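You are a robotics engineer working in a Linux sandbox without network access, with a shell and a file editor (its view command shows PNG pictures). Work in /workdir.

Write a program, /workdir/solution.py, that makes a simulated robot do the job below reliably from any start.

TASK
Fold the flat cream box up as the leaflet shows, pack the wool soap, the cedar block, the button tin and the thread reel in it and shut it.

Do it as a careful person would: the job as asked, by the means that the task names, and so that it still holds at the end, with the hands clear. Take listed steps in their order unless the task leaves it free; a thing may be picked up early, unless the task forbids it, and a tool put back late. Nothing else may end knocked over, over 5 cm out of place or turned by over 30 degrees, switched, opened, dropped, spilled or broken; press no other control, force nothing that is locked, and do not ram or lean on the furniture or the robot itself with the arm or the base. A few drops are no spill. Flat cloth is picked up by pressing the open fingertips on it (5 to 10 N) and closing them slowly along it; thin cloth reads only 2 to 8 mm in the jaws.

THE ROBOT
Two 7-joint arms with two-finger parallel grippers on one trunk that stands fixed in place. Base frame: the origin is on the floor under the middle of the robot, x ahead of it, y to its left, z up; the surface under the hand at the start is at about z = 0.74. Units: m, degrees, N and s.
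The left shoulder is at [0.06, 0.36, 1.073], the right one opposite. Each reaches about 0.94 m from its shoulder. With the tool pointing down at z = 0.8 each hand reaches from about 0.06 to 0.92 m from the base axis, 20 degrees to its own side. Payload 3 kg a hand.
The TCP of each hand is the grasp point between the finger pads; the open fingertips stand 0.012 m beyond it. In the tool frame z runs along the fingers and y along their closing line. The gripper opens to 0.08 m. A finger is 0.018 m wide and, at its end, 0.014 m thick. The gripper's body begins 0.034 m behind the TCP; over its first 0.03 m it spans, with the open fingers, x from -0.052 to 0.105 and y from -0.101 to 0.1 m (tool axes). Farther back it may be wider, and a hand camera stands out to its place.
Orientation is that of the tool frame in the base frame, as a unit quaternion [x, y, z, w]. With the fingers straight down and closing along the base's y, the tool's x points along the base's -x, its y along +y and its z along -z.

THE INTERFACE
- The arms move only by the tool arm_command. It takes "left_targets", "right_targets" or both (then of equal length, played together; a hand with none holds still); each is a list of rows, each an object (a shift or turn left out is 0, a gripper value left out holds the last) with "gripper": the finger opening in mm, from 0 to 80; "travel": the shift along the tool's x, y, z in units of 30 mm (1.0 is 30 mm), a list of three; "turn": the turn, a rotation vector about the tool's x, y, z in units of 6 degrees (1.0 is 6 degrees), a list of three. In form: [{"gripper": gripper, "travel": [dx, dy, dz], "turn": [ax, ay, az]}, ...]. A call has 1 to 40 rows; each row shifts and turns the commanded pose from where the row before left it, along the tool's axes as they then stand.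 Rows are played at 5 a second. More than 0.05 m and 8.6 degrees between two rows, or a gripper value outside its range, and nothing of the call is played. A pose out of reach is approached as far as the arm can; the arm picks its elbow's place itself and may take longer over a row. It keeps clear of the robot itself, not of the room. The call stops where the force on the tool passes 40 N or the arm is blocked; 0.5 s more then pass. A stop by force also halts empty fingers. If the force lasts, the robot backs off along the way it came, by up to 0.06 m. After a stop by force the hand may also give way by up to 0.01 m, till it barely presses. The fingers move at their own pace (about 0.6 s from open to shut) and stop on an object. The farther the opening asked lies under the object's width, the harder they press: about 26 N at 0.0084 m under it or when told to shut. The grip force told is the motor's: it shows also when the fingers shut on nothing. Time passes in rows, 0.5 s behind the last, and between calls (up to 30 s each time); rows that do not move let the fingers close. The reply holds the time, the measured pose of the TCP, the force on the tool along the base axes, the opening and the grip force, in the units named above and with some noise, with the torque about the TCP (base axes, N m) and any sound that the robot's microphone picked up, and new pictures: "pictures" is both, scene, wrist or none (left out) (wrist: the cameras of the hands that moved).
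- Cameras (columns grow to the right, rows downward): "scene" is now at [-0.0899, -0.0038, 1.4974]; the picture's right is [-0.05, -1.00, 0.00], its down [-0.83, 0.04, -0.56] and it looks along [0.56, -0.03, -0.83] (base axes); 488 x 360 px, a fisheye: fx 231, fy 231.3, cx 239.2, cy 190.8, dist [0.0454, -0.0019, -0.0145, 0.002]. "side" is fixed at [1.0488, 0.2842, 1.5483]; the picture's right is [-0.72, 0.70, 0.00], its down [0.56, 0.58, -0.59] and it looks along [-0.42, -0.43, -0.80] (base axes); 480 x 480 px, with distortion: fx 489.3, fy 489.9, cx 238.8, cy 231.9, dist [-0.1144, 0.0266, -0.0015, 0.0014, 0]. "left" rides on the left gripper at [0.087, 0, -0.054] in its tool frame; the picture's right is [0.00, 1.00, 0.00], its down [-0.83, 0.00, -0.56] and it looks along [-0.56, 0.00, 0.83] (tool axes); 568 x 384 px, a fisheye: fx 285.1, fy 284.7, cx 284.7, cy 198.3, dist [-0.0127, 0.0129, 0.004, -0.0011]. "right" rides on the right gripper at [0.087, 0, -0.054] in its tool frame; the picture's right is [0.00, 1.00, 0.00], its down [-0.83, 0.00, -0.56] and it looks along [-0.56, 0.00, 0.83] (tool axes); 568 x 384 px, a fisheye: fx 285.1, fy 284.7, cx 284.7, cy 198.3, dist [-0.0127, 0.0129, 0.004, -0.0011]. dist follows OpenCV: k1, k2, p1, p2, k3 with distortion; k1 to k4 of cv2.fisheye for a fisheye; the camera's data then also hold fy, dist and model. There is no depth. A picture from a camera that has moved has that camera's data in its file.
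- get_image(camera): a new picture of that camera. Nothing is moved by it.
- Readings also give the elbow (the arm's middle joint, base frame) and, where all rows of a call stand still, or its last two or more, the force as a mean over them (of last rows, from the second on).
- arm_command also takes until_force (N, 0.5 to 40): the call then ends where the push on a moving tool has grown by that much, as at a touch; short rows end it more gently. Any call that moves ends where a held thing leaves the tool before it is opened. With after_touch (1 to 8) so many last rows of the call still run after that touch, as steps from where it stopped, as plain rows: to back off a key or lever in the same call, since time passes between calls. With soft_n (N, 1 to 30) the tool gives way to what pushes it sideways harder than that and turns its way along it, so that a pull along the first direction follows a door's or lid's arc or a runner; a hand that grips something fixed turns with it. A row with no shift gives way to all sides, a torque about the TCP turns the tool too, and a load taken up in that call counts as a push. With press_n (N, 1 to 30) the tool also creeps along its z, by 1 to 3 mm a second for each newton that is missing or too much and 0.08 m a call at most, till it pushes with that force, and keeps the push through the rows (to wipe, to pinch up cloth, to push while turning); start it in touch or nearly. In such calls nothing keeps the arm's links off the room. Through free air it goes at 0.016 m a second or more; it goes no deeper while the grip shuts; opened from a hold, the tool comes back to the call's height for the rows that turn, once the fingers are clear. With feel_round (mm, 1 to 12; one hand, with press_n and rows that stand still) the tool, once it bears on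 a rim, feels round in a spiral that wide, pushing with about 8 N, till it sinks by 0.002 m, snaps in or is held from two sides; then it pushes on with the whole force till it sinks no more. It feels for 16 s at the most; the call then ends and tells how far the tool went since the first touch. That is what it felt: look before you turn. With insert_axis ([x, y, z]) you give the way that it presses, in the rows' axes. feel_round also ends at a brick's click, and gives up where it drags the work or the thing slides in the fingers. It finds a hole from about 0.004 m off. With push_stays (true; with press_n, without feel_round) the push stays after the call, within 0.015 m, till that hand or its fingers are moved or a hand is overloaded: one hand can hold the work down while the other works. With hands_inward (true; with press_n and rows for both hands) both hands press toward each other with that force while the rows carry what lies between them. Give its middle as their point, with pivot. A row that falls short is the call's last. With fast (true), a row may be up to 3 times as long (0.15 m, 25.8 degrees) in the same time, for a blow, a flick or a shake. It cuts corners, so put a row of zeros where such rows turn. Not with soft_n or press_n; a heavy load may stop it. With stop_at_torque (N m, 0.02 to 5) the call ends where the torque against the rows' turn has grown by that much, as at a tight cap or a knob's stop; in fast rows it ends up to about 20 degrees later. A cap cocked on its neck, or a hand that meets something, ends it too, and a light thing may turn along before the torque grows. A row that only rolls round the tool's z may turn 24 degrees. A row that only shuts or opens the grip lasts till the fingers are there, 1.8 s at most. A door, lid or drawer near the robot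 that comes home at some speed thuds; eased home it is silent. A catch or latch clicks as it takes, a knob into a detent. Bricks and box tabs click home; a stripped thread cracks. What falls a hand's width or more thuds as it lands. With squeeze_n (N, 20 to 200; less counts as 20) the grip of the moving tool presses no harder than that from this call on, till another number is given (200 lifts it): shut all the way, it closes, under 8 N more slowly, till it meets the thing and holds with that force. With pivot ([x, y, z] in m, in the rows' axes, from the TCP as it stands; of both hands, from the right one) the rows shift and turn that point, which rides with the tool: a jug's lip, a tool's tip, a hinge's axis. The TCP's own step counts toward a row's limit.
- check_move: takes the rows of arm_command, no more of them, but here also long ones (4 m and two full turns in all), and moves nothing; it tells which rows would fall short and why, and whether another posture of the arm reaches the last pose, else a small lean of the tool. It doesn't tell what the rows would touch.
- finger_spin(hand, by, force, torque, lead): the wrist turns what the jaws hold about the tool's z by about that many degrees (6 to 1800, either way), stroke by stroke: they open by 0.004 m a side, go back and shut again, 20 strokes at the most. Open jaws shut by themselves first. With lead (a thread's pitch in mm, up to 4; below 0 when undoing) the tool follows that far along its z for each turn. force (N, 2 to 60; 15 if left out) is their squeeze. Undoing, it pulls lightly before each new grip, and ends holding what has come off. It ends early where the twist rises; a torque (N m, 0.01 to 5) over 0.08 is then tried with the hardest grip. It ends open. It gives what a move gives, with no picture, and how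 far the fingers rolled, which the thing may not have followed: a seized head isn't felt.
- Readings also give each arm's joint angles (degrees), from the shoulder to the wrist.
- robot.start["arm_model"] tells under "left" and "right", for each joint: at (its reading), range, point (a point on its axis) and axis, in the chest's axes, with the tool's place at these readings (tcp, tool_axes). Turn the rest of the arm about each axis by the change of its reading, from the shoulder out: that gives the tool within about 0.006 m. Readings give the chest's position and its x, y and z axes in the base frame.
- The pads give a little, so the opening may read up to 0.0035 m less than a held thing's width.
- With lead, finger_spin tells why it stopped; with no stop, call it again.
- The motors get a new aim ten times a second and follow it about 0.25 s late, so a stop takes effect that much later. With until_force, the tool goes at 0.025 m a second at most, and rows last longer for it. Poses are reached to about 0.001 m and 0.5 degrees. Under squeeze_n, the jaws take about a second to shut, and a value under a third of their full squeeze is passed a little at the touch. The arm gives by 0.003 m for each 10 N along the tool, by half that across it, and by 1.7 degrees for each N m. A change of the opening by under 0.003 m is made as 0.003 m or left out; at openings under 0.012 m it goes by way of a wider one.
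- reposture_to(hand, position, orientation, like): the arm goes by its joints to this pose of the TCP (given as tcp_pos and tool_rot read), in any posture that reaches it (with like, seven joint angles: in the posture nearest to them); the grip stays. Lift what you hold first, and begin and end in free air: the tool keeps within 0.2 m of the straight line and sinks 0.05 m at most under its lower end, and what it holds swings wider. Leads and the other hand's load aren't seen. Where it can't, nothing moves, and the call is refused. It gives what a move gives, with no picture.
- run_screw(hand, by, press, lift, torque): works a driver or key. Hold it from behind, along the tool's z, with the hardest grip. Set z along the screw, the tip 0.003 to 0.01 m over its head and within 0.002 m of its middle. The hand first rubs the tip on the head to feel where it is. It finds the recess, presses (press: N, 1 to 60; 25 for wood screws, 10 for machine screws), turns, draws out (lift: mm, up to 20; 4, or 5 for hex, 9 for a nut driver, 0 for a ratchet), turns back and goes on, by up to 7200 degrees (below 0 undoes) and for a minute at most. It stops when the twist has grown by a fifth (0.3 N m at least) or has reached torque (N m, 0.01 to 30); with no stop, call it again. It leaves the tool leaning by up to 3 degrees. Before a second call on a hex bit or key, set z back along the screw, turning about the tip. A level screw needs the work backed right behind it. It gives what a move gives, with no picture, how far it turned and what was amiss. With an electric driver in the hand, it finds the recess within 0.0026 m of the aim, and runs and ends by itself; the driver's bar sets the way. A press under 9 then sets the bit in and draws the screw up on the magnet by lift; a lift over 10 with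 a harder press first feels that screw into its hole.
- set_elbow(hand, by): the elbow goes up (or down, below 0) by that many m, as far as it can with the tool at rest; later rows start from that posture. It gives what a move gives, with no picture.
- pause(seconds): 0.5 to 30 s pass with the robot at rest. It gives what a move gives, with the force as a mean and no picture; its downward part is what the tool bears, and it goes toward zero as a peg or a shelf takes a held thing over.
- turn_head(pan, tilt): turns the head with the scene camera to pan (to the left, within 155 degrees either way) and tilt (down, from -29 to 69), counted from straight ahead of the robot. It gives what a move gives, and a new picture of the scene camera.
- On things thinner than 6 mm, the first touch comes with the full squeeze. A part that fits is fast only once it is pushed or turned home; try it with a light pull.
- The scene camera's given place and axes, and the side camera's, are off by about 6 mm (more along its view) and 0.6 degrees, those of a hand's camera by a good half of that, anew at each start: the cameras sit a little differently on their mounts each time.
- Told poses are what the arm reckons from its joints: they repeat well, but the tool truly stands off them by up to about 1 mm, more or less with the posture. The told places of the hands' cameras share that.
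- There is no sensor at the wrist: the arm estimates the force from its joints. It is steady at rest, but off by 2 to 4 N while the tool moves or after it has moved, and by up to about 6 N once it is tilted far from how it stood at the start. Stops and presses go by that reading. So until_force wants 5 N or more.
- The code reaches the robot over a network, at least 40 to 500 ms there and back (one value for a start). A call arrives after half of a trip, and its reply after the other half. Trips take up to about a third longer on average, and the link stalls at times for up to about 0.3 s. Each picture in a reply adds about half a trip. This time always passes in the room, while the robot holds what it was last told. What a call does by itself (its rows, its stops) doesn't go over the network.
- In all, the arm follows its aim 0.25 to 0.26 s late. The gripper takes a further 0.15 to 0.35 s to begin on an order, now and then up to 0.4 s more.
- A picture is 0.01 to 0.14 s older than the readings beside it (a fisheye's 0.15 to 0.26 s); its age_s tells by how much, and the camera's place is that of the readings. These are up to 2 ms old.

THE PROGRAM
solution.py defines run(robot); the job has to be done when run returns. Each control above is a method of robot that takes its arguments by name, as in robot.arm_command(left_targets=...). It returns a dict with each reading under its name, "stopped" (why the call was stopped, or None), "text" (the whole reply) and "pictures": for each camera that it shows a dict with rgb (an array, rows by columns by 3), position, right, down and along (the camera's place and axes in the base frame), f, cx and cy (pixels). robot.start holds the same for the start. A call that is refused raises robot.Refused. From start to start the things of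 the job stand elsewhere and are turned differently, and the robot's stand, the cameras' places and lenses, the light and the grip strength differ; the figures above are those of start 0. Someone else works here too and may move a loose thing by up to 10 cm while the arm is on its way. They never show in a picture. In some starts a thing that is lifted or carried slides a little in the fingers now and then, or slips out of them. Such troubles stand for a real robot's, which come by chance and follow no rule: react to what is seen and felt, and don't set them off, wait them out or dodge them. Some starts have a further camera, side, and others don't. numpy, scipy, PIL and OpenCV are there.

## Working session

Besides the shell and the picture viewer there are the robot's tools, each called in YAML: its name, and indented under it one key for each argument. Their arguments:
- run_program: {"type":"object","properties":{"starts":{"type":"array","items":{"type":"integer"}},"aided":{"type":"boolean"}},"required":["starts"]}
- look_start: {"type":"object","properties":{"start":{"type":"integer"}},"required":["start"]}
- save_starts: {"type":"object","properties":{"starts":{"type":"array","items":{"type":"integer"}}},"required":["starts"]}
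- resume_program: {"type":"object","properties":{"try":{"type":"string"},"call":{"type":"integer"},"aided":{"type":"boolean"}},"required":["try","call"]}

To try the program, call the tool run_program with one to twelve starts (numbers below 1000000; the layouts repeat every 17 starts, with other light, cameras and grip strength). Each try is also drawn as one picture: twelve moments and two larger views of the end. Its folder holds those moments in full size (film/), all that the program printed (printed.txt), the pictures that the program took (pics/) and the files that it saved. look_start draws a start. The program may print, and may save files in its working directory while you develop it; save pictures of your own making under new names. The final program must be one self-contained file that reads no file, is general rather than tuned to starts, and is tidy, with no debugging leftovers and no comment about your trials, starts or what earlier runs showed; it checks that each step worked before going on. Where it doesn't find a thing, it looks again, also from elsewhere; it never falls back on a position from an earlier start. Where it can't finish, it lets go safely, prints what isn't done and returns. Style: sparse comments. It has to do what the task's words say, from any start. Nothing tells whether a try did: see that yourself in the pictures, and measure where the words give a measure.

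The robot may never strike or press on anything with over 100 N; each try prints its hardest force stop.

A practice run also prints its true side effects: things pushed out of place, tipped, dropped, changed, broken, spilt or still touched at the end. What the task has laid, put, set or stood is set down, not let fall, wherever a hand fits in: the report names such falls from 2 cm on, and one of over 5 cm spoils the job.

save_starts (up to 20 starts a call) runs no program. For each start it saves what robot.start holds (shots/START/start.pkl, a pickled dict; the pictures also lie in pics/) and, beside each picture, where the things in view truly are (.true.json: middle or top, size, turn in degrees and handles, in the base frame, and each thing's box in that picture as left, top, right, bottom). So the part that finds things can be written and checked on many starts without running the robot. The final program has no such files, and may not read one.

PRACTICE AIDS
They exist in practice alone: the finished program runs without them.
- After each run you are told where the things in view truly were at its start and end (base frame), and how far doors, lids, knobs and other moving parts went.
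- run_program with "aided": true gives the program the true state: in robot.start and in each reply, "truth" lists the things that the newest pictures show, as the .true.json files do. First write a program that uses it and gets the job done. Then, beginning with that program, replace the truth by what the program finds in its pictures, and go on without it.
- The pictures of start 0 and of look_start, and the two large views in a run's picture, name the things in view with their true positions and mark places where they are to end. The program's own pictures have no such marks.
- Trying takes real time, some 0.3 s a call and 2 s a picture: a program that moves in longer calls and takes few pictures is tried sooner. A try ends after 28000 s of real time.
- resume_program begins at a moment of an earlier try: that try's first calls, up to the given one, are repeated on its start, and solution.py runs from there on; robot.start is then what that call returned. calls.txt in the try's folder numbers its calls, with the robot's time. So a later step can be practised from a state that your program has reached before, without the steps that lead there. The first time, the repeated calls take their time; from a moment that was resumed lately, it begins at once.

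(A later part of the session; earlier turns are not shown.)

run_program:
  starts: [138,139,157,149,168,141,143,145,147,150,169,154]

```text
start 138: the program ran to its end; ended at 1069 s after 546 calls; force stops 0; side effects: none; picture: runs/158_start138/film.png
truly, at the start (base frame, m): flat cream box middle [0.574, 0.049, 0.741], turned -166.0 degrees; wool soap middle [0.779, -0.116, 0.749], turned -115.0 degrees; flat cream box inside top [0.574, 0.048, 0.743], turned -166.0 degrees; cedar block middle [0.876, 0.096, 0.749], turned 6.0 degrees; button tin middle [0.393, -0.112, 0.749], turned -81.0 degrees; thread reel middle [0.385, 0.127, 0.75], turned 25.0 degrees; box leaflet middle [0.567, -0.4, 0.873], turned 168.0 degrees; flat cream box right lid wing middle [0.526, -0.138, 0.741], turned to 0.0 degrees (shut 90.0, open 0.0); flat cream box lid flap middle [0.633, -0.187, 0.741], turned to 0.0 degrees (shut 90.0, open 0.0); flat cream box lid middle [0.614, -0.113, 0.741], turned to -0.0 degrees (shut 90.0, open 0.0); flat cream box right back ear middle [0.497, -0.058, 0.741], turned to 0.0 degrees (shut 90.0, open 0.0); flat cream box back wall middle [0.595, -0.034, 0.741], turned to -0.0 degrees (shut 90.0, open 0.0); flat cream box left lid wing middle [0.704, -0.093, 0.741], turned to 0.0 degrees (shut 90.0, open 0.0); flat cream box inner wall middle [0.542, 0.177, 0.741], turned to 0.0 degrees (shut 90.0, open 0.0); flat cream box right side middle [0.476, 0.025, 0.741], turned to 0.0 degrees (shut 90.0, open 0.0); flat cream box wall top middle [0.548, 0.155, 0.741], turned to -0.0 degrees (shut 90.0, open 0.0)
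truly, at the end (base frame, m): flat cream box middle [0.577, 0.112, 0.741], turned -179.0 degrees; wool soap middle [0.54, 0.12, 0.752], turned 1.0 degrees; flat cream box inside top [0.577, 0.11, 0.743], turned -179.0 degrees; cedar block middle [0.614, 0.123, 0.752], turned 1.0 degrees; button tin middle [0.608, 0.08, 0.752], turned -80.0 degrees; thread reel middle [0.546, 0.076, 0.753], turned -34.0 degrees; box leaflet middle [0.567, -0.4, 0.873], turned 168.0 degrees; flat cream box wall top middle [0.576, 0.176, 0.781], turned to 80.7 degrees (shut 90.0, open 0.0); flat cream box front wall middle [0.576, 0.179, 0.761], turned to 89.3 degrees (shut 90.0, open 0.0); flat cream box left front ear middle [0.634, 0.176, 0.761], turned to 89.5 degrees (shut 90.0, open 0.0); flat cream box inner wall middle [0.576, 0.172, 0.762], turned to 98.1 degrees (shut 90.0, open 0.0); flat cream box lid flap middle [0.576, 0.167, 0.763], turned to 85.2 degrees (shut 90.0, open 0.0); flat cream box right front ear middle [0.519, 0.175, 0.761], turned to 89.5 degrees (shut 90.0, open 0.0); flat cream box lid middle [0.577, 0.105, 0.779], turned to 94.2 degrees (shut 90.0, open 0.0); flat cream box left lid wing middle [0.653, 0.108, 0.765], turned to 96.3 degrees (shut 90.0, open 0.0); flat cream box left side middle [0.659, 0.113, 0.761], turned to 89.2 degrees (shut 90.0, open 0.0)
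truly, parts that move: flat cream box right lid wing turns from 90 (shut) to 0 (open) degrees: 0 at the start, 0 to 159.4 on the way, 94.2 at the end; flat cream box lid flap turns from 90 (shut) to 0 (open) degrees: 0 at the start, 0 to 104.6 on the way, 85.2 at the end; flat cream box lid turns from 90 (shut) to 0 (open) degrees: -0 at the start, -0 to 94.2 on the way, 94.2 at the end; flat cream box right back ear turns from 90 (shut) to 0 (open) degrees: 0 at the start, -48.5 to 155.3 on the way, 89.3 at the end; flat cream box back wall turns from 90 (shut) to 0 (open) degrees: -0 at the start, -0.1 to 90.7 on the way, 86.8 at the end; flat cream box left lid wing turns from 90 (shut) to 0 (open) degrees: 0 at the start, 0 to 163.3 on the way, 96.3 at the end; flat cream box inner wall turns from 90 (shut) to 0 (open) degrees: 0 at the start, 0 to 108.9 on the way, 98.1 at the end; flat cream box right side turns from 90 (shut) to 0 (open) degrees: 0 at the start, 0 to 151.4 on the way, 90 at the end
wool soap: nothing in the fingers

start 139: the program ran to its end; ended at 857 s after 532 calls; force stops 4, the hardest at 43 N; side effects: none; picture: runs/158_start139/film.png
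truly, at the start (base frame, m): flat cream box middle [0.524, -0.079, 0.741], turned 169.0 degrees; wool soap middle [0.826, -0.003, 0.749], turned -10.0 degrees; flat cream box inside top [0.524, -0.081, 0.743], turned 169.0 degrees; cedar block middle [0.705, -0.22, 0.749], turned 149.0 degrees; button tin middle [0.36, -0.013, 0.749], turned -80.0 degrees; thread reel middle [0.336, -0.148, 0.75], turned 123.0 degrees; flat cream box inner wall middle [0.55, 0.05, 0.741], turned to 0.0 degrees (shut 90.0, open 0.0); flat cream box left lid wing middle [0.58, -0.264, 0.741], turned to 0.0 degrees (shut 90.0, open 0.0); flat cream box wall top middle [0.545, 0.028, 0.741], turned to -0.0 degrees (shut 90.0, open 0.0); flat cream box right front ear middle [0.442, 0.026, 0.741], turned to -0.0 degrees (shut 90.0, open 0.0); flat cream box front wall middle [0.541, 0.005, 0.741], turned to -0.0 degrees (shut 90.0, open 0.0); flat cream box lid flap middle [0.476, -0.318, 0.741], turned to 0.0 degrees (shut 90.0, open 0.0); flat cream box lid middle [0.491, -0.243, 0.741], turned to -0.0 degrees (shut 90.0, open 0.0); flat cream box left back ear middle [0.606, -0.183, 0.741], turned to 0.0 degrees (shut 90.0, open 0.0); flat cream box back wall middle [0.507, -0.164, 0.741], turned to -0.0 degrees (shut 90.0, open 0.0); flat cream box left front ear middle [0.64, -0.013, 0.741], turned to -0.0 degrees (shut 90.0, open 0.0)
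truly, at the end (base frame, m): flat cream box middle [0.574, 0.017, 0.741], turned 179.0 degrees; wool soap middle [0.539, 0.026, 0.752], turned -1.0 degrees; flat cream box inside top [0.574, 0.015, 0.743], turned 179.0 degrees; cedar block middle [0.61, 0.029, 0.752], turned 178.0 degrees; button tin middle [0.604, -0.017, 0.752], turned -81.0 degrees; thread reel middle [0.541, -0.018, 0.753], turned 122.0 degrees; box leaflet middle [0.577, -0.581, 0.873], turned 179.0 degrees; flat cream box wall top middle [0.576, 0.08, 0.781], turned to 80.8 degrees (shut 90.0, open 0.0); flat cream box front wall middle [0.576, 0.084, 0.761], turned to 89.3 degrees (shut 90.0, open 0.0); flat cream box inner wall middle [0.575, 0.077, 0.762], turned to 98.0 degrees (shut 90.0, open 0.0); flat cream box left front ear middle [0.633, 0.079, 0.761], turned to 89.5 degrees (shut 90.0, open 0.0); flat cream box lid flap middle [0.575, 0.072, 0.764], turned to 85.4 degrees (shut 90.0, open 0.0); flat cream box right front ear middle [0.519, 0.082, 0.76], turned to 89.5 degrees (shut 90.0, open 0.0)
truly, parts that move: flat cream box inner wall turns from 90 (shut) to 0 (open) degrees: 0 at the start, 0 to 101.8 on the way, 98 at the end; flat cream box left lid wing turns from 90 (shut) to 0 (open) degrees: 0 at the start, 0 to 159.6 on the way, 94.2 at the end; flat cream box wall top turns from 90 (shut) to 0 (open) degrees: -0 at the start, -0.2 to 98.9 on the way, 80.8 at the end; flat cream box right front ear turns from 90 (shut) to 0 (open) degrees: -0 at the start, -59.7 to 158.6 on the way, 89.5 at the end; flat cream box front wall turns from 90 (shut) to 0 (open) degrees: -0 at the start, -0 to 90.7 on the way, 89.3 at the end; flat cream box lid flap turns from 90 (shut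) to 0 (open) degrees: 0 at the start, 0 to 108.8 on the way, 85.4 at the end; flat cream box lid turns from 90 (shut) to 0 (open) degrees: -0 at the start, -0 to 93.9 on the way, 93.9 at the end; flat cream box left back ear turns from 90 (shut) to 0 (open) degrees: 0 at the start, -30.8 to 154.9 on the way, 89.3 at the end
sliding the blank: stopped in row 4 (right hand): the force on the tool passed its limit at 40 N (the readings are from after the stop); the commanded pose is now the measured one
sliding the blank: stopped in row 4 (right hand): the force on the tool passed its limit at 40 N (the readings are from after the stop); the commanded pose is now the measured one
sliding the blank: stopped in row 7 (right hand): the force on the tool passed its limit at 43 N (the readings are from after the stop); the commanded pose is now the measured one
sliding the blank: stopped in row 8 (right hand): the force on the tool passed its limit at 40 N (the readings are from after the stop); the commanded pose is now the measured one

start 157: the program ran to its end; ended at 1606 s after 814 calls; force stops 2, the hardest at 40 N; side effects: none; picture: runs/158_start157/film.png
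truly, at the start (base frame, m): flat cream box middle [0.627, 0.084, 0.741], turned -8.0 degrees; wool soap middle [0.792, -0.119, 0.749], turned 122.0 degrees; flat cream box inside top [0.628, 0.086, 0.743], turned -8.0 degrees; cedar block middle [0.829, 0.187, 0.749], turned -78.0 degrees; button tin middle [0.454, 0.202, 0.749], turned -39.0 degrees; thread reel middle [0.449, 0.06, 0.75], turned -165.0 degrees; flat cream box left lid wing middle [0.562, 0.265, 0.741], turned to 0.0 degrees (shut 90.0, open 0.0); flat cream box inner wall middle [0.608, -0.046, 0.741], turned to 0.0 degrees (shut 90.0, open 0.0); flat cream box lid flap middle [0.663, 0.325, 0.741], turned to -0.0 degrees (shut 90.0, open 0.0); flat cream box wall top middle [0.611, -0.024, 0.741], turned to 0.0 degrees (shut 90.0, open 0.0); flat cream box left front ear middle [0.515, 0.012, 0.741], turned to 0.0 degrees (shut 90.0, open 0.0); flat cream box front wall middle [0.615, -0.001, 0.741], turned to -0.0 degrees (shut 90.0, open 0.0); flat cream box lid middle [0.652, 0.249, 0.741], turned to -0.0 degrees (shut 90.0, open 0.0); flat cream box left back ear middle [0.54, 0.183, 0.741], turned to 0.0 degrees (shut 90.0, open 0.0); flat cream box right front ear middle [0.714, -0.018, 0.741], turned to -0.0 degrees (shut 90.0, open 0.0); flat cream box back wall middle [0.64, 0.169, 0.741], turned to -0.0 degrees (shut 90.0, open 0.0)
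truly, at the end (base frame, m): flat cream box middle [0.618, -0.203, 0.741], turned -2.0 degrees; wool soap middle [0.653, -0.21, 0.752], turned -179.0 degrees; flat cream box inside top [0.618, -0.202, 0.743], turned -2.0 degrees; cedar block middle [0.586, -0.214, 0.752], turned -13.0 degrees; button tin middle [0.596, -0.178, 0.752], turned -14.0 degrees; thread reel middle [0.638, -0.176, 0.753], turned -173.0 degrees; box leaflet middle [0.708, -0.454, 0.873], turned 180.0 degrees; flat cream box lid flap middle [0.621, -0.109, 0.888], turned to -63.5 degrees (shut 90.0, open 0.0); flat cream box wall top middle [0.615, -0.267, 0.781], turned to 89.8 degrees (shut 90.0, open 0.0); flat cream box front wall middle [0.615, -0.27, 0.761], turned to 89.2 degrees (shut 90.0, open 0.0); flat cream box inner wall middle [0.616, -0.263, 0.761], turned to 89.2 degrees (shut 90.0, open 0.0); flat cream box left front ear middle [0.558, -0.265, 0.761], turned to 89.5 degrees (shut 90.0, open 0.0); flat cream box right front ear middle [0.673, -0.269, 0.761], turned to 89.5 degrees (shut 90.0, open 0.0); flat cream box left lid wing middle [0.544, -0.124, 0.819], turned to 94.3 degrees (shut 90.0, open 0.0); flat cream box lid middle [0.621, -0.112, 0.819], turned to 74.4 degrees (shut 90.0, open 0.0); flat cream box right lid wing middle [0.695, -0.129, 0.819], turned to 97.4 degrees (shut 90.0, open 0.0)
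truly, parts that move: flat cream box left lid wing turns from 90 (shut) to 0 (open) degrees: 0 at the start, 0 to 158 on the way, 94.3 at the end; flat cream box inner wall turns from 90 (shut) to 0 (open) degrees: 0 at the start, 0 to 106.9 on the way, 89.2 at the end; flat cream box lid flap turns from 90 (shut) to 0 (open) degrees: -0 at the start, -106.8 to 93.7 on the way, -63.5 at the end; flat cream box wall top turns from 90 (shut) to 0 (open) degrees: 0 at the start, 0 to 98.7 on the way, 89.8 at the end; flat cream box left front ear turns from 90 (shut) to 0 (open) degrees: 0 at the start, -33.5 to 160.6 on the way, 89.5 at the end; flat cream box front wall turns from 90 (shut) to 0 (open) degrees: -0 at the start, -0 to 90.9 on the way, 89.2 at the end; flat cream box lid turns from 90 (shut) to 0 (open) degrees: -0 at the start, -0 to 130.3 on the way, 74.4 at the end; flat cream box left back ear turns from 90 (shut) to 0 (open) degrees: 0 at the start, -33.4 to 172 on the way, 103.5 at the end
shutting the lid: the rim is not under the fingers
shutting the lid: something is in the way
Stopped: shutting the lid did not work. Not done: shutting the lid.

start 149: the program ran to its end; ended at 986 s after 591 calls; force stops 0; side effects: none; picture: runs/158_start149/film.png
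truly, at the start (base frame, m): flat cream box middle [0.659, 0.004, 0.741], turned -172.0 degrees; wool soap middle [0.873, -0.105, 0.749], turned 100.0 degrees; flat cream box inside top [0.66, 0.002, 0.743], turned -172.0 degrees; cedar block middle [0.862, 0.055, 0.749], turned -151.0 degrees; button tin middle [0.529, 0.156, 0.749], turned -141.0 degrees; thread reel middle [0.451, 0.157, 0.75], turned -153.0 degrees; flat cream box right lid wing middle [0.591, -0.177, 0.741], turned to 0.0 degrees (shut 90.0, open 0.0); box leaflet middle [0.63, -0.469, 0.873], turned -176.0 degrees; flat cream box lid flap middle [0.692, -0.238, 0.741], turned to 0.0 degrees (shut 90.0, open 0.0); flat cream box lid middle [0.682, -0.162, 0.741], turned to -0.0 degrees (shut 90.0, open 0.0); flat cream box right back ear middle [0.571, -0.094, 0.741], turned to 0.0 degrees (shut 90.0, open 0.0); flat cream box back wall middle [0.671, -0.082, 0.741], turned to -0.0 degrees (shut 90.0, open 0.0); flat cream box right front ear middle [0.548, 0.077, 0.741], turned to -0.0 degrees (shut 90.0, open 0.0); flat cream box inner wall middle [0.642, 0.134, 0.741], turned to 0.0 degrees (shut 90.0, open 0.0); flat cream box left lid wing middle [0.773, -0.152, 0.741], turned to 0.0 degrees (shut 90.0, open 0.0); flat cream box wall top middle [0.645, 0.112, 0.741], turned to -0.0 degrees (shut 90.0, open 0.0)
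truly, at the end (base frame, m): flat cream box middle [0.624, 0.051, 0.741], turned -179.0 degrees; wool soap middle [0.589, 0.059, 0.752], turned 1.0 degrees; flat cream box inside top [0.624, 0.05, 0.743], turned -179.0 degrees; cedar block middle [0.66, 0.063, 0.752], turned -179.0 degrees; button tin middle [0.655, 0.019, 0.752], turned -140.0 degrees; thread reel middle [0.593, 0.015, 0.753], turned -152.0 degrees; box leaflet middle [0.63, -0.469, 0.873], turned -176.0 degrees; flat cream box wall top middle [0.623, 0.115, 0.781], turned to 81.0 degrees (shut 90.0, open 0.0); flat cream box front wall middle [0.623, 0.118, 0.761], turned to 89.3 degrees (shut 90.0, open 0.0); flat cream box inner wall middle [0.623, 0.111, 0.762], turned to 97.8 degrees (shut 90.0, open 0.0); flat cream box right front ear middle [0.566, 0.114, 0.761], turned to 89.5 degrees (shut 90.0, open 0.0); flat cream box lid flap middle [0.623, 0.107, 0.762], turned to 84.5 degrees (shut 90.0, open 0.0); flat cream box left front ear middle [0.681, 0.116, 0.761], turned to 89.5 degrees (shut 90.0, open 0.0); flat cream box lid middle [0.624, 0.044, 0.779], turned to 94.8 degrees (shut 90.0, open 0.0)
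truly, parts that move: flat cream box right lid wing turns from 90 (shut) to 0 (open) degrees: 0 at the start, 0 to 157.8 on the way, 93.5 at the end; flat cream box lid flap turns from 90 (shut) to 0 (open) degrees: 0 at the start, 0 to 110.4 on the way, 84.5 at the end; flat cream box lid turns from 90 (shut) to 0 (open) degrees: -0 at the start, -0 to 94.8 on the way, 94.8 at the end; flat cream box right back ear turns from 90 (shut) to 0 (open) degrees: 0 at the start, -49.6 to 154.2 on the way, 89.3 at the end; flat cream box back wall turns from 90 (shut) to 0 (open) degrees: -0 at the start, -0.2 to 90.7 on the way, 86.9 at the end; flat cream box right front ear turns from 90 (shut) to 0 (open) degrees: -0 at the start, -49.7 to 157.1 on the way, 89.5 at the end; flat cream box inner wall turns from 90 (shut) to 0 (open) degrees: 0 at the start, 0 to 108.9 on the way, 97.8 at the end; flat cream box left lid wing turns from 90 (shut) to 0 (open) degrees: 0 at the start, 0 to 164.1 on the way, 97.1 at the end

start 168: the program ran to its end; ended at 985 s after 604 calls; force stops 0; side effects: none; picture: runs/158_start168/film.png
truly, at the start (base frame, m): flat cream box middle [0.684, 0.075, 0.741], turned 160.0 degrees; wool soap middle [0.853, -0.043, 0.749], turned 25.0 degrees; flat cream box inside top [0.683, 0.074, 0.743], turned 160.0 degrees; cedar block middle [0.878, 0.155, 0.749], turned -126.0 degrees; button tin middle [0.482, 0.121, 0.749], turned -70.0 degrees; thread reel middle [0.478, -0.025, 0.75], turned 47.0 degrees; flat cream box lid flap middle [0.601, -0.154, 0.741], turned to 0.0 degrees (shut 90.0, open 0.0); flat cream box lid middle [0.627, -0.082, 0.741], turned to -0.0 degrees (shut 90.0, open 0.0);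 flat cream box right lid wing middle [0.54, -0.053, 0.741], turned to 0.0 degrees (shut 90.0, open 0.0); box leaflet middle [0.641, -0.35, 0.873], turned 168.0 degrees; flat cream box left lid wing middle [0.712, -0.115, 0.741], turned to 0.0 degrees (shut 90.0, open 0.0); flat cream box back wall middle [0.655, -0.006, 0.741], turned to -0.0 degrees (shut 90.0, open 0.0); flat cream box right back ear middle [0.56, 0.029, 0.741], turned to 0.0 degrees (shut 90.0, open 0.0); flat cream box left back ear middle [0.75, -0.039, 0.741], turned to 0.0 degrees (shut 90.0, open 0.0); flat cream box right front ear middle [0.619, 0.192, 0.741], turned to -0.0 degrees (shut 90.0, open 0.0); flat cream box right side middle [0.589, 0.11, 0.741], turned to 0.0 degrees (shut 90.0, open 0.0)
truly, at the end (base frame, m): flat cream box middle [0.589, 0.167, 0.741], turned 179.0 degrees; wool soap middle [0.553, 0.174, 0.752], turned 0.0 degrees; flat cream box inside top [0.589, 0.165, 0.743], turned 179.0 degrees; cedar block middle [0.625, 0.178, 0.752], turned 179.0 degrees; button tin middle [0.621, 0.131, 0.752], turned -160.0 degrees; thread reel middle [0.556, 0.129, 0.753], turned 17.0 degrees; box leaflet middle [0.641, -0.35, 0.873], turned 168.0 degrees; flat cream box wall top middle [0.59, 0.23, 0.781], turned to 83.0 degrees (shut 90.0, open 0.0); flat cream box front wall middle [0.59, 0.233, 0.761], turned to 89.3 degrees (shut 90.0, open 0.0); flat cream box inner wall middle [0.59, 0.226, 0.762], turned to 95.9 degrees (shut 90.0, open 0.0); flat cream box lid flap middle [0.59, 0.222, 0.762], turned to 84.7 degrees (shut 90.0, open 0.0); flat cream box left front ear middle [0.647, 0.229, 0.761], turned to 89.5 degrees (shut 90.0, open 0.0); flat cream box right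 front ear middle [0.533, 0.231, 0.761], turned to 89.5 degrees (shut 90.0, open 0.0); flat cream box lid middle [0.589, 0.159, 0.779], turned to 94.7 degrees (shut 90.0, open 0.0); flat cream box left lid wing middle [0.665, 0.161, 0.764], turned to 94.2 degrees (shut 90.0, open 0.0); flat cream box left side middle [0.671, 0.166, 0.761], turned to 89.3 degrees (shut 90.0, open 0.0)
truly, parts that move: flat cream box lid flap turns from 90 (shut) to 0 (open) degrees: 0 at the start, 0 to 111.3 on the way, 84.7 at the end; flat cream box lid turns from 90 (shut) to 0 (open) degrees: -0 at the start, -0 to 94.7 on the way, 94.7 at the end; flat cream box right lid wing turns from 90 (shut) to 0 (open) degrees: 0 at the start, 0 to 157.2 on the way, 93 at the end; flat cream box left lid wing turns from 90 (shut) to 0 (open) degrees: 0 at the start, 0 to 159.3 on the way, 94.2 at the end; flat cream box back wall turns from 90 (shut) to 0 (open) degrees: -0 at the start, -0.1 to 90.7 on the way, 86.9 at the end; flat cream box right back ear turns from 90 (shut) to 0 (open) degrees: 0 at the start, -49 to 153.5 on the way, 89.3 at the end; flat cream box left back ear turns from 90 (shut) to 0 (open) degrees: 0 at the start, -30.8 to 154.6 on the way, 89.2 at the end; flat cream box right front ear turns from 90 (shut) to 0 (open) degrees: -0 at the start, -49 to 159.2 on the way, 89.5 at the end
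cedar block: nothing in the fingers

start 141: the program ran to its end; ended at 1091 s after 615 calls; force stops 0; side effects: none; picture: runs/158_start141/film.png
truly, at the start (base frame, m): flat cream box middle [0.611, 0.008, 0.741], turned 154.0 degrees; wool soap middle [0.883, 0.084, 0.749], turned 78.0 degrees; flat cream box inside top [0.61, 0.006, 0.743], turned 154.0 degrees; cedar block middle [0.776, -0.058, 0.749], turned 86.0 degrees; button tin middle [0.377, -0.031, 0.749], turned -28.0 degrees; thread reel middle [0.403, 0.071, 0.75], turned -82.0 degrees; flat cream box lid middle [0.537, -0.143, 0.741], turned to -0.0 degrees (shut 90.0, open 0.0); flat cream box lid flap middle [0.504, -0.211, 0.741], turned to 0.0 degrees (shut 90.0, open 0.0); flat cream box right lid wing middle [0.454, -0.105, 0.741], turned to 0.0 degrees (shut 90.0, open 0.0); flat cream box left lid wing middle [0.618, -0.185, 0.741], turned to 0.0 degrees (shut 90.0, open 0.0); flat cream box back wall middle [0.573, -0.07, 0.741], turned to -0.0 degrees (shut 90.0, open 0.0); flat cream box right back ear middle [0.483, -0.025, 0.741], turned to 0.0 degrees (shut 90.0, open 0.0); flat cream box left back ear middle [0.664, -0.113, 0.741], turned to 0.0 degrees (shut 90.0, open 0.0); flat cream box right front ear middle [0.558, 0.131, 0.741], turned to -0.0 degrees (shut 90.0, open 0.0); flat cream box right side middle [0.52, 0.052, 0.741], turned to 0.0 degrees (shut 90.0, open 0.0); flat cream box left side middle [0.702, -0.037, 0.741], turned to 0.0 degrees (shut 90.0, open 0.0)
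truly, at the end (base frame, m): flat cream box middle [0.581, 0.053, 0.741], turned 178.0 degrees; wool soap middle [0.546, 0.061, 0.752], turned 178.0 degrees; flat cream box inside top [0.581, 0.051, 0.743], turned 178.0 degrees; cedar block middle [0.617, 0.064, 0.752], turned 178.0 degrees; button tin middle [0.611, 0.02, 0.752], turned -29.0 degrees; thread reel middle [0.547, 0.017, 0.753], turned -170.0 degrees; box leaflet middle [0.647, -0.451, 0.873], turned -179.0 degrees; flat cream box wall top middle [0.583, 0.117, 0.781], turned to 80.5 degrees (shut 90.0, open 0.0); flat cream box front wall middle [0.583, 0.12, 0.761], turned to 89.3 degrees (shut 90.0, open 0.0); flat cream box inner wall middle [0.583, 0.113, 0.762], turned to 98.3 degrees (shut 90.0, open 0.0); flat cream box lid flap middle [0.582, 0.108, 0.765], turned to 85.9 degrees (shut 90.0, open 0.0); flat cream box left front ear middle [0.64, 0.115, 0.761], turned to 89.5 degrees (shut 90.0, open 0.0); flat cream box right front ear middle [0.525, 0.118, 0.761], turned to 89.5 degrees (shut 90.0, open 0.0); flat cream box lid middle [0.58, 0.046, 0.78], turned to 93.4 degrees (shut 90.0, open 0.0)
truly, parts that move: flat cream box lid turns from 90 (shut) to 0 (open) degrees: -0 at the start, -0 to 93.4 on the way, 93.4 at the end; flat cream box lid flap turns from 90 (shut) to 0 (open) degrees: 0 at the start, 0 to 109.3 on the way, 85.9 at the end; flat cream box right lid wing turns from 90 (shut) to 0 (open) degrees: 0 at the start, 0 to 159.1 on the way, 94 at the end; flat cream box left lid wing turns from 90 (shut) to 0 (open) degrees: 0 at the start, 0 to 159.7 on the way, 94.4 at the end; flat cream box back wall turns from 90 (shut) to 0 (open) degrees: -0 at the start, -0.1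 to 90.7 on the way, 86.7 at the end; flat cream box right back ear turns from 90 (shut) to 0 (open) degrees: 0 at the start, -45.3 to 155.6 on the way, 89.2 at the end; flat cream box left back ear turns from 90 (shut) to 0 (open) degrees: 0 at the start, -35.5 to 155.2 on the way, 89.2 at the end; flat cream box right front ear turns from 90 (shut) to 0 (open) degrees: -0 at the start, -45.4 to 158.7 on the way, 89.5 at the end
thread reel: stopped in row 6 (left hand): the held thing left the tool; the commanded pose is now the measured one
thread reel: nothing in the fingers

start 143: the program ran to its end; ended at 942 s after 516 calls; force stops 0; side effects: none; picture: runs/158_start143/film.png
truly, at the start (base frame, m): flat cream box middle [0.593, 0.107, 0.741], turned -180.0 degrees; wool soap middle [0.833, -0.011, 0.749], turned 116.0 degrees; flat cream box inside top [0.593, 0.106, 0.743], turned -180.0 degrees; cedar block middle [0.814, 0.106, 0.749], turned -40.0 degrees; button tin middle [0.41, 0.187, 0.749], turned -52.0 degrees; thread reel middle [0.399, -0.024, 0.75], turned 178.0 degrees; flat cream box right lid wing middle [0.503, -0.063, 0.741], turned to 0.0 degrees (shut 90.0, open 0.0); flat cream box lid flap middle [0.595, -0.137, 0.741], turned to 0.0 degrees (shut 90.0, open 0.0); flat cream box lid middle [0.594, -0.06, 0.741], turned to -0.0 degrees (shut 90.0, open 0.0); flat cream box right back ear middle [0.492, 0.021, 0.741], turned to 0.0 degrees (shut 90.0, open 0.0); box leaflet middle [0.584, -0.37, 0.873], turned -174.0 degrees; flat cream box inner wall middle [0.591, 0.239, 0.741], turned to -0.0 degrees (shut 90.0, open 0.0); flat cream box wall top middle [0.592, 0.216, 0.741], turned to -0.0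 degrees (shut 90.0, open 0.0); flat cream box back wall middle [0.593, 0.021, 0.741], turned to -0.0 degrees (shut 90.0, open 0.0); flat cream box front wall middle [0.592, 0.194, 0.741], turned to -0.0 degrees (shut 90.0, open 0.0); flat cream box left lid wing middle [0.685, -0.062, 0.741], turned to 0.0 degrees (shut 90.0, open 0.0)
truly, at the end (base frame, m): flat cream box middle [0.58, 0.115, 0.741], turned 180.0 degrees; wool soap middle [0.544, 0.124, 0.752], turned 180.0 degrees; flat cream box inside top [0.58, 0.114, 0.743], turned 180.0 degrees; cedar block middle [0.616, 0.126, 0.752], turned 0.0 degrees; button tin middle [0.612, 0.082, 0.752], turned -52.0 degrees; thread reel middle [0.548, 0.08, 0.753], turned -122.0 degrees; box leaflet middle [0.584, -0.37, 0.873], turned -174.0 degrees; flat cream box wall top middle [0.58, 0.179, 0.781], turned to 83.1 degrees (shut 90.0, open 0.0); flat cream box front wall middle [0.58, 0.182, 0.761], turned to 89.3 degrees (shut 90.0, open 0.0); flat cream box inner wall middle [0.58, 0.175, 0.762], turned to 95.7 degrees (shut 90.0, open 0.0); flat cream box left front ear middle [0.638, 0.179, 0.761], turned to 89.5 degrees (shut 90.0, open 0.0); flat cream box lid flap middle [0.58, 0.171, 0.763], turned to 85.2 degrees (shut 90.0, open 0.0); flat cream box right front ear middle [0.523, 0.179, 0.761], turned to 89.5 degrees (shut 90.0, open 0.0); flat cream box lid middle [0.58, 0.108, 0.779], turned to 94.2 degrees (shut 90.0, open 0.0); flat cream box left lid wing middle [0.655, 0.11, 0.765], turned to 96.6 degrees (shut 90.0, open 0.0); flat cream box left side middle [0.662, 0.115, 0.761], turned to 89.2 degrees (shut 90.0, open 0.0)
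truly, parts that move: flat cream box right lid wing turns from 90 (shut) to 0 (open) degrees: 0 at the start, 0 to 159.1 on the way, 94.2 at the end; flat cream box lid flap turns from 90 (shut) to 0 (open) degrees: 0 at the start, 0 to 107.4 on the way, 85.2 at the end; flat cream box lid turns from 90 (shut) to 0 (open) degrees: -0 at the start, -0 to 94.2 on the way, 94.2 at the end; flat cream box right back ear turns from 90 (shut) to 0 (open) degrees: 0 at the start, -51.9 to 154.1 on the way, 89.3 at the end; flat cream box inner wall turns from 90 (shut) to 0 (open) degrees: -0 at the start, -0 to 108.7 on the way, 95.7 at the end; flat cream box wall top turns from 90 (shut) to 0 (open) degrees: -0 at the start, -0 to 98.6 on the way, 83.1 at the end; flat cream box back wall turns from 90 (shut) to 0 (open) degrees: -0 at the start, -0.1 to 90.7 on the way, 86.8 at the end; flat cream box front wall turns from 90 (shut) to 0 (open) degrees: -0 at the start, -0 to 90.7 on the way, 89.3 at the end

start 145: the program ran to its end; ended at 1050 s after 536 calls; force stops 0; side effects: none; picture: runs/158_start145/film.png
truly, at the start (base frame, m): flat cream box middle [0.631, -0.127, 0.741], turned 159.0 degrees; wool soap middle [0.77, -0.28, 0.749], turned 99.0 degrees; flat cream box inside top [0.631, -0.128, 0.743], turned 159.0 degrees; cedar block middle [0.855, -0.137, 0.749], turned 16.0 degrees; button tin middle [0.407, -0.063, 0.749], turned 78.0 degrees; thread reel middle [0.393, -0.203, 0.75], turned 90.0 degrees; flat cream box right front ear middle [0.568, -0.009, 0.741], turned to -0.0 degrees (shut 90.0, open 0.0); box leaflet middle [0.619, -0.488, 0.873], turned -172.0 degrees; flat cream box right side middle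 [0.537, -0.091, 0.741], turned to 0.0 degrees (shut 90.0, open 0.0); flat cream box wall top middle [0.67, -0.024, 0.741], turned to -0.0 degrees (shut 90.0, open 0.0); flat cream box inner wall middle [0.678, -0.003, 0.741], turned to 0.0 degrees (shut 90.0, open 0.0); flat cream box front wall middle [0.662, -0.046, 0.741], turned to -0.0 degrees (shut 90.0, open 0.0); flat cream box right back ear middle [0.507, -0.171, 0.741], turned to 0.0 degrees (shut 90.0, open 0.0); flat cream box lid flap middle [0.545, -0.355, 0.741], turned to 0.0 degrees (shut 90.0, open 0.0); flat cream box back wall middle [0.601, -0.207, 0.741], turned to -0.0 degrees (shut 90.0, open 0.0); flat cream box lid middle [0.572, -0.283, 0.741], turned to -0.0 degrees (shut 90.0, open 0.0)
truly, at the end (base frame, m): flat cream box middle [0.586, 0.014, 0.741], turned 179.0 degrees; wool soap middle [0.552, 0.023, 0.752], turned 179.0 degrees; flat cream box inside top [0.586, 0.013, 0.743], turned 179.0 degrees; cedar block middle [0.623, 0.024, 0.752], turned -2.0 degrees; button tin middle [0.617, -0.021, 0.752], turned 77.0 degrees; thread reel middle [0.554, -0.02, 0.753], turned 119.0 degrees; box leaflet middle [0.619, -0.488, 0.873], turned -172.0 degrees; flat cream box wall top middle [0.588, 0.078, 0.781], turned to 81.1 degrees (shut 90.0, open 0.0); flat cream box front wall middle [0.588, 0.081, 0.761], turned to 89.3 degrees (shut 90.0, open 0.0); flat cream box inner wall middle [0.588, 0.074, 0.762], turned to 97.7 degrees (shut 90.0, open 0.0); flat cream box left front ear middle [0.645, 0.077, 0.761], turned to 89.5 degrees (shut 90.0, open 0.0); flat cream box lid flap middle [0.587, 0.07, 0.763], turned to 85.2 degrees (shut 90.0, open 0.0); flat cream box right front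 ear middle [0.53, 0.079, 0.761], turned to 89.5 degrees (shut 90.0, open 0.0)
truly, parts that move: flat cream box right front ear turns from 90 (shut) to 0 (open) degrees: -0 at the start, -30.7 to 157 on the way, 89.5 at the end; flat cream box right side turns from 90 (shut) to 0 (open) degrees: 0 at the start, 0 to 147 on the way, 88.4 at the end; flat cream box wall top turns from 90 (shut) to 0 (open) degrees: -0 at the start, -0.2 to 98.6 on the way, 81.1 at the end; flat cream box inner wall turns from 90 (shut) to 0 (open) degrees: 0 at the start, 0 to 108.3 on the way, 97.7 at the end; flat cream box front wall turns from 90 (shut) to 0 (open) degrees: -0 at the start, -0 to 90.8 on the way, 89.3 at the end; flat cream box right back ear turns from 90 (shut) to 0 (open) degrees: 0 at the start, -30.6 to 153.3 on the way, 89.2 at the end; flat cream box lid flap turns from 90 (shut) to 0 (open) degrees: 0 at the start, 0 to 110 on the way, 85.2 at the end; flat cream box back wall turns from 90 (shut) to 0 (open) degrees: -0 at the start, -0.2 to 90.7 on the way, 86.8 at the end

start 147: the program ran to its end; ended at 988 s after 535 calls; force stops 0; side effects: none; picture: runs/158_start147/film.png
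truly, at the start (base frame, m): flat cream box middle [0.568, -0.014, 0.741], turned -156.0 degrees; wool soap middle [0.827, -0.049, 0.749], turned -120.0 degrees; flat cream box inside top [0.569, -0.016, 0.743], turned -156.0 degrees; cedar block middle [0.77, 0.067, 0.749], turned -134.0 degrees; button tin middle [0.406, -0.089, 0.749], turned -109.0 degrees; thread reel middle [0.355, -0.213, 0.75], turned -114.0 degrees; flat cream box right lid wing middle [0.552, -0.207, 0.741], turned to 0.0 degrees (shut 90.0, open 0.0); box leaflet middle [0.56, -0.425, 0.873], turned 179.0 degrees; flat cream box right back ear middle [0.51, -0.133, 0.741], turned to 0.0 degrees (shut 90.0, open 0.0); flat cream box lid middle [0.635, -0.168, 0.741], turned to -0.0 degrees (shut 90.0, open 0.0); flat cream box back wall middle [0.603, -0.093, 0.741], turned to -0.0 degrees (shut 90.0, open 0.0); flat cream box inner wall middle [0.515, 0.106, 0.741], turned to 0.0 degrees (shut 90.0, open 0.0); flat cream box lid flap middle [0.666, -0.238, 0.741], turned to 0.0 degrees (shut 90.0, open 0.0); flat cream box right side middle [0.475, -0.055, 0.741], turned to 0.0 degrees (shut 90.0, open 0.0); flat cream box wall top middle [0.524, 0.086, 0.741], turned to -0.0 degrees (shut 90.0, open 0.0); flat cream box left front ear middle [0.626, 0.106, 0.741], turned to -0.0 degrees (shut 90.0, open 0.0)
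truly, at the end (base frame, m): flat cream box middle [0.572, 0.062, 0.741], turned -177.0 degrees; wool soap middle [0.537, 0.068, 0.752], turned -177.0 degrees; flat cream box inside top [0.572, 0.06, 0.743], turned -177.0 degrees; cedar block middle [0.607, 0.074, 0.752], turned -178.0 degrees; button tin middle [0.605, 0.029, 0.752], turned -106.0 degrees; thread reel middle [0.541, 0.024, 0.753], turned -112.0 degrees; box leaflet middle [0.56, -0.425, 0.873], turned 179.0 degrees; flat cream box wall top middle [0.569, 0.125, 0.781], turned to 80.6 degrees (shut 90.0, open 0.0); flat cream box left front ear middle [0.626, 0.128, 0.761], turned to 89.5 degrees (shut 90.0, open 0.0); flat cream box front wall middle [0.568, 0.129, 0.761], turned to 89.3 degrees (shut 90.0, open 0.0); flat cream box inner wall middle [0.569, 0.122, 0.762], turned to 98.2 degrees (shut 90.0, open 0.0); flat cream box lid flap middle [0.569, 0.117, 0.764], turned to 85.4 degrees (shut 90.0, open 0.0); flat cream box right front ear middle [0.511, 0.122, 0.761], turned to 89.5 degrees (shut 90.0, open 0.0); flat cream box lid middle [0.572, 0.055, 0.78], turned to 93.9 degrees (shut 90.0, open 0.0); flat cream box left lid wing middle [0.648, 0.061, 0.765], turned to 95.0 degrees (shut 90.0, open 0.0); flat cream box left side middle [0.654, 0.066, 0.761], turned to 89.1 degrees (shut 90.0, open 0.0)
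truly, parts that move: flat cream box right lid wing turns from 90 (shut) to 0 (open) degrees: 0 at the start, 0 to 159.5 on the way, 94.5 at the end; flat cream box right back ear turns from 90 (shut) to 0 (open) degrees: 0 at the start, -41 to 154.9 on the way, 89.2 at the end; flat cream box lid turns from 90 (shut) to 0 (open) degrees: -0 at the start, -0 to 93.9 on the way, 93.9 at the end; flat cream box back wall turns from 90 (shut) to 0 (open) degrees: -0 at the start, -0.1 to 90.7 on the way, 86.8 at the end; flat cream box inner wall turns from 90 (shut) to 0 (open) degrees: 0 at the start, 0 to 105.2 on the way, 98.2 at the end; flat cream box lid flap turns from 90 (shut) to 0 (open) degrees: 0 at the start, 0 to 112.8 on the way, 85.4 at the end; flat cream box right side turns from 90 (shut) to 0 (open) degrees: 0 at the start, 0 to 149.5 on the way, 88.8 at the end; flat cream box wall top turns from 90 (shut) to 0 (open) degrees: -0 at the start, -0.2 to 98.6 on the way, 80.6 at the end

start 150: the program ran to its end; ended at 803 s after 476 calls; force stops 0; side effects: none; picture: runs/158_start150/film.png
truly, at the start (base frame, m): flat cream box middle [0.585, -0.102, 0.741], turned 166.0 degrees; wool soap middle [0.8, -0.014, 0.749], turned -3.0 degrees; flat cream box inside top [0.585, -0.104, 0.743], turned 166.0 degrees; cedar block middle [0.749, -0.266, 0.749], turned -28.0 degrees; button tin middle [0.431, -0.004, 0.749], turned 24.0 degrees; thread reel middle [0.396, -0.222, 0.75], turned -8.0 degrees; flat cream box right lid wing middle [0.456, -0.246, 0.741], turned to 0.0 degrees (shut 90.0, open 0.0); flat cream box lid middle [0.546, -0.265, 0.741], turned to -0.0 degrees (shut 90.0, open 0.0); flat cream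 box right back ear middle [0.467, -0.162, 0.741], turned to 0.0 degrees (shut 90.0, open 0.0); flat cream box lid flap middle [0.528, -0.339, 0.741], turned to 0.0 degrees (shut 90.0, open 0.0); flat cream box right front ear middle [0.507, 0.007, 0.741], turned to -0.0 degrees (shut 90.0, open 0.0); flat cream box back wall middle [0.565, -0.186, 0.741], turned to -0.0 degrees (shut 90.0, open 0.0); box leaflet middle [0.591, -0.488, 0.873], turned 173.0 degrees; flat cream box right side middle [0.487, -0.078, 0.741], turned to 0.0 degrees (shut 90.0, open 0.0); flat cream box left lid wing middle [0.634, -0.289, 0.741], turned to 0.0 degrees (shut 90.0, open 0.0); flat cream box left back ear middle [0.663, -0.209, 0.741], turned to 0.0 degrees (shut 90.0, open 0.0)
truly, at the end (base frame, m): flat cream box middle [0.58, 0.01, 0.742], turned 179.0 degrees; wool soap middle [0.8, -0.014, 0.749], turned -3.0 degrees; flat cream box inside top [0.58, 0.008, 0.743], turned 179.0 degrees; cedar block middle [0.749, -0.266, 0.749], turned -28.0 degrees; button tin middle [0.381, -0.002, 0.749], turned 24.0 degrees; thread reel middle [0.396, -0.222, 0.75], turned -8.0 degrees; box leaflet middle [0.591, -0.491, 0.873], turned 173.0 degrees; flat cream box lid flap middle [0.574, -0.234, 0.742], turned to 0.1 degrees (shut 90.0, open 0.0); flat cream box left lid wing middle [0.651, -0.162, 0.756], turned to 97.0 degrees (shut 90.0, open 0.0); flat cream box right lid wing middle [0.5, -0.158, 0.756], turned to 95.7 degrees (shut 90.0, open 0.0); flat cream box lid middle [0.576, -0.158, 0.742], turned to 0.0 degrees (shut 90.0, open 0.0); flat cream box wall top middle [0.582, 0.073, 0.781], turned to 80.7 degrees (shut 90.0, open 0.0); flat cream box front wall middle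 [0.582, 0.076, 0.761], turned to 89.3 degrees (shut 90.0, open 0.0); flat cream box inner wall middle [0.582, 0.069, 0.762], turned to 98.1 degrees (shut 90.0, open 0.0); flat cream box left front ear middle [0.64, 0.072, 0.762], turned to 89.5 degrees (shut 90.0, open 0.0); flat cream box right front ear middle [0.524, 0.074, 0.761], turned to 89.5 degrees (shut 90.0, open 0.0)
truly, parts that move: flat cream box right lid wing turns from 90 (shut) to 0 (open) degrees: 0 at the start, 0 to 160.2 on the way, 95.7 at the end; flat cream box lid turns from 90 (shut) to 0 (open) degrees: -0 at the start, -0 to 0.1 on the way, 0 at the end; flat cream box right back ear turns from 90 (shut) to 0 (open) degrees: 0 at the start, -45.9 to 153 on the way, 87 at the end; flat cream box lid flap turns from 90 (shut) to 0 (open) degrees: 0 at the start, 0 to 0.1 on the way, 0.1 at the end; flat cream box right front ear turns from 90 (shut) to 0 (open) degrees: -0 at the start, -45.9 to 157.7 on the way, 89.5 at the end; flat cream box back wall turns from 90 (shut) to 0 (open) degrees: -0 at the start, -0.1 to -0 on the way, -0 at the end; flat cream box right side turns from 90 (shut) to 0 (open) degrees: 0 at the start, 0 to 150.8 on the way, 89.4 at the end; flat cream box left lid wing turns from 90 (shut) to 0 (open) degrees: 0 at the start, 0 to 162.5 on the way, 97 at the end
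folding the flap: a pose is out of reach
folding the flap: a pose is out of reach
folding the flap: a pose is out of reach
folding the flap: a pose is out of reach
folding the flap: a pose is out of reach
folding the flap: a pose is out of reach
folding the flap: a pose is out of reach
Stopped: folding the flap did not work. Not done: the lid's flap, fetching the things, the back wall, packing, shutting the lid.

start 169: the program ran to its end; ended at 993 s after 551 calls; force stops 1, the hardest at 40 N; side effects: none; picture: runs/158_start169/film.png
truly, at the start (base frame, m): flat cream box middle [0.567, 0.008, 0.741], turned -179.0 degrees; wool soap middle [0.74, 0.134, 0.749], turned 75.0 degrees; flat cream box inside top [0.567, 0.006, 0.743], turned -179.0 degrees; cedar block middle [0.742, -0.042, 0.749], turned -28.0 degrees; button tin middle [0.409, 0.18, 0.749], turned 114.0 degrees; thread reel middle [0.373, -0.077, 0.75], turned -69.0 degrees; box leaflet middle [0.586, -0.394, 0.873], turned 169.0 degrees; flat cream box lid middle [0.571, -0.159, 0.741], turned to -0.0 degrees (shut 90.0, open 0.0); flat cream box lid flap middle [0.573, -0.236, 0.741], turned to 0.0 degrees (shut 90.0, open 0.0); flat cream box right lid wing middle [0.48, -0.164, 0.741], turned to 0.0 degrees (shut 90.0, open 0.0); flat cream box inner wall middle [0.564, 0.139, 0.741], turned to 0.0 degrees (shut 90.0, open 0.0); flat cream box wall top middle [0.565, 0.117, 0.741], turned to -0.0 degrees (shut 90.0, open 0.0); flat cream box back wall middle [0.569, -0.079, 0.741], turned to -0.0 degrees (shut 90.0, open 0.0); flat cream box left lid wing middle [0.662, -0.16, 0.741], turned to 0.0 degrees (shut 90.0, open 0.0); flat cream box right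 back ear middle [0.468, -0.08, 0.741], turned to 0.0 degrees (shut 90.0, open 0.0); flat cream box left front ear middle [0.666, 0.097, 0.741], turned to -0.0 degrees (shut 90.0, open 0.0)
truly, at the end (base frame, m): flat cream box middle [0.581, 0.119, 0.741], turned -178.0 degrees; wool soap middle [0.545, 0.125, 0.752], turned 3.0 degrees; flat cream box inside top [0.581, 0.117, 0.743], turned -178.0 degrees; cedar block middle [0.616, 0.13, 0.752], turned 3.0 degrees; button tin middle [0.613, 0.085, 0.752], turned 117.0 degrees; thread reel middle [0.551, 0.081, 0.753], turned -66.0 degrees; box leaflet middle [0.586, -0.394, 0.873], turned 169.0 degrees; flat cream box wall top middle [0.578, 0.182, 0.781], turned to 81.0 degrees (shut 90.0, open 0.0); flat cream box front wall middle [0.578, 0.186, 0.761], turned to 89.3 degrees (shut 90.0, open 0.0); flat cream box left front ear middle [0.636, 0.185, 0.761], turned to 89.5 degrees (shut 90.0, open 0.0); flat cream box inner wall middle [0.578, 0.179, 0.762], turned to 97.8 degrees (shut 90.0, open 0.0); flat cream box lid flap middle [0.578, 0.174, 0.763], turned to 85.2 degrees (shut 90.0, open 0.0); flat cream box right front ear middle [0.521, 0.18, 0.761], turned to 89.5 degrees (shut 90.0, open 0.0); flat cream box lid middle [0.581, 0.112, 0.779], turned to 94.2 degrees (shut 90.0, open 0.0); flat cream box left lid wing middle [0.657, 0.117, 0.765], turned to 93.6 degrees (shut 90.0, open 0.0); flat cream box left side middle [0.662, 0.122, 0.761], turned to 89.2 degrees (shut 90.0, open 0.0)
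truly, parts that move: flat cream box lid turns from 90 (shut) to 0 (open) degrees: -0 at the start, -0.1 to 94.2 on the way, 94.2 at the end; flat cream box lid flap turns from 90 (shut) to 0 (open) degrees: 0 at the start, 0 to 115 on the way, 85.2 at the end; flat cream box right lid wing turns from 90 (shut) to 0 (open) degrees: 0 at the start, 0 to 162.9 on the way, 96.6 at the end; flat cream box inner wall turns from 90 (shut) to 0 (open) degrees: 0 at the start, -0.2 to 102.9 on the way, 97.8 at the end; flat cream box wall top turns from 90 (shut) to 0 (open) degrees: -0 at the start, -0 to 98.9 on the way, 81 at the end; flat cream box back wall turns from 90 (shut) to 0 (open) degrees: -0 at the start, -0.1 to 90.7 on the way, 86.8 at the end; flat cream box left lid wing turns from 90 (shut) to 0 (open) degrees: 0 at the start, 0 to 158.1 on the way, 93.6 at the end; flat cream box right back ear turns from 90 (shut) to 0 (open) degrees: 0 at the start, -54.3 to 157.2 on the way, 89.3 at the end
folding the right wing: stopped in row 10 (right hand): the force on the tool passed its limit at 40 N (the readings are from after the stop); the commanded pose is now the measured one

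start 154: the program ran to its end; ended at 991 s after 526 calls; force stops 0; side effects: none; picture: runs/158_start154/film.png
truly, at the start (base frame, m): flat cream box middle [0.626, -0.014, 0.741], turned -172.0 degrees; wool soap middle [0.839, -0.043, 0.749], turned 42.0 degrees; flat cream box inside top [0.627, -0.015, 0.743], turned -172.0 degrees; cedar block middle [0.793, 0.032, 0.749], turned -13.0 degrees; button tin middle [0.42, 0.098, 0.749], turned 77.0 degrees; thread reel middle [0.426, -0.133, 0.75], turned 128.0 degrees; flat cream box right lid wing middle [0.559, -0.194, 0.741], turned to 0.0 degrees (shut 90.0, open 0.0); box leaflet middle [0.614, -0.449, 0.873], turned -171.0 degrees; flat cream box right back ear middle [0.538, -0.112, 0.741], turned to 0.0 degrees (shut 90.0, open 0.0); flat cream box lid middle [0.649, -0.179, 0.741], turned to -0.0 degrees (shut 90.0, open 0.0); flat cream box lid flap middle [0.659, -0.255, 0.741], turned to 0.0 degrees (shut 90.0, open 0.0); flat cream box back wall middle [0.638, -0.099, 0.741], turned to -0.0 degrees (shut 90.0, open 0.0); flat cream box inner wall middle [0.609, 0.117, 0.741], turned to 0.0 degrees (shut 90.0, open 0.0); flat cream box right side middle [0.526, -0.027, 0.741], turned to 0.0 degrees (shut 90.0, open 0.0); flat cream box wall top middle [0.612, 0.095, 0.741], turned to -0.0 degrees (shut 90.0, open 0.0); flat cream box right front ear middle [0.515, 0.059, 0.741], turned to -0.0 degrees (shut 90.0, open 0.0)
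truly, at the end (base frame, m): flat cream box middle [0.583, 0.054, 0.741], turned -179.0 degrees; wool soap middle [0.549, 0.061, 0.752], turned 1.0 degrees; flat cream box inside top [0.583, 0.052, 0.743], turned -179.0 degrees; cedar block middle [0.619, 0.066, 0.752], turned 1.0 degrees; button tin middle [0.614, 0.02, 0.752], turned 78.0 degrees; thread reel middle [0.55, 0.018, 0.753], turned 129.0 degrees; box leaflet middle [0.614, -0.449, 0.873], turned -171.0 degrees; flat cream box wall top middle [0.582, 0.118, 0.781], turned to 80.1 degrees (shut 90.0, open 0.0); flat cream box front wall middle [0.582, 0.121, 0.761], turned to 89.3 degrees (shut 90.0, open 0.0); flat cream box left front ear middle [0.639, 0.119, 0.761], turned to 89.5 degrees (shut 90.0, open 0.0); flat cream box inner wall middle [0.582, 0.114, 0.762], turned to 98.7 degrees (shut 90.0, open 0.0); flat cream box lid flap middle [0.582, 0.109, 0.763], turned to 85.1 degrees (shut 90.0, open 0.0); flat cream box right front ear middle [0.525, 0.116, 0.76], turned to 89.5 degrees (shut 90.0, open 0.0); flat cream box lid middle [0.583, 0.047, 0.779], turned to 94.3 degrees (shut 90.0, open 0.0)
truly, parts that move: flat cream box right lid wing turns from 90 (shut) to 0 (open) degrees: 0 at the start, 0 to 159.5 on the way, 94.5 at the end; flat cream box right back ear turns from 90 (shut) to 0 (open) degrees: 0 at the start, -55.3 to 156.3 on the way, 89.3 at the end; flat cream box lid turns from 90 (shut) to 0 (open) degrees: -0 at the start, -0 to 94.3 on the way, 94.3 at the end; flat cream box lid flap turns from 90 (shut) to 0 (open) degrees: 0 at the start, 0 to 108.6 on the way, 85.1 at the end; flat cream box back wall turns from 90 (shut) to 0 (open) degrees: -0 at the start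, -0.1 to 90.7 on the way, 86.8 at the end; flat cream box inner wall turns from 90 (shut) to 0 (open) degrees: 0 at the start, 0 to 108.6 on the way, 98.7 at the end; flat cream box right side turns from 90 (shut) to 0 (open) degrees: 0 at the start, 0 to 153.4 on the way, 91 at the end; flat cream box wall top turns from 90 (shut) to 0 (open) degrees: -0 at the start, -0 to 98.8 on the way, 80.1 at the end
```

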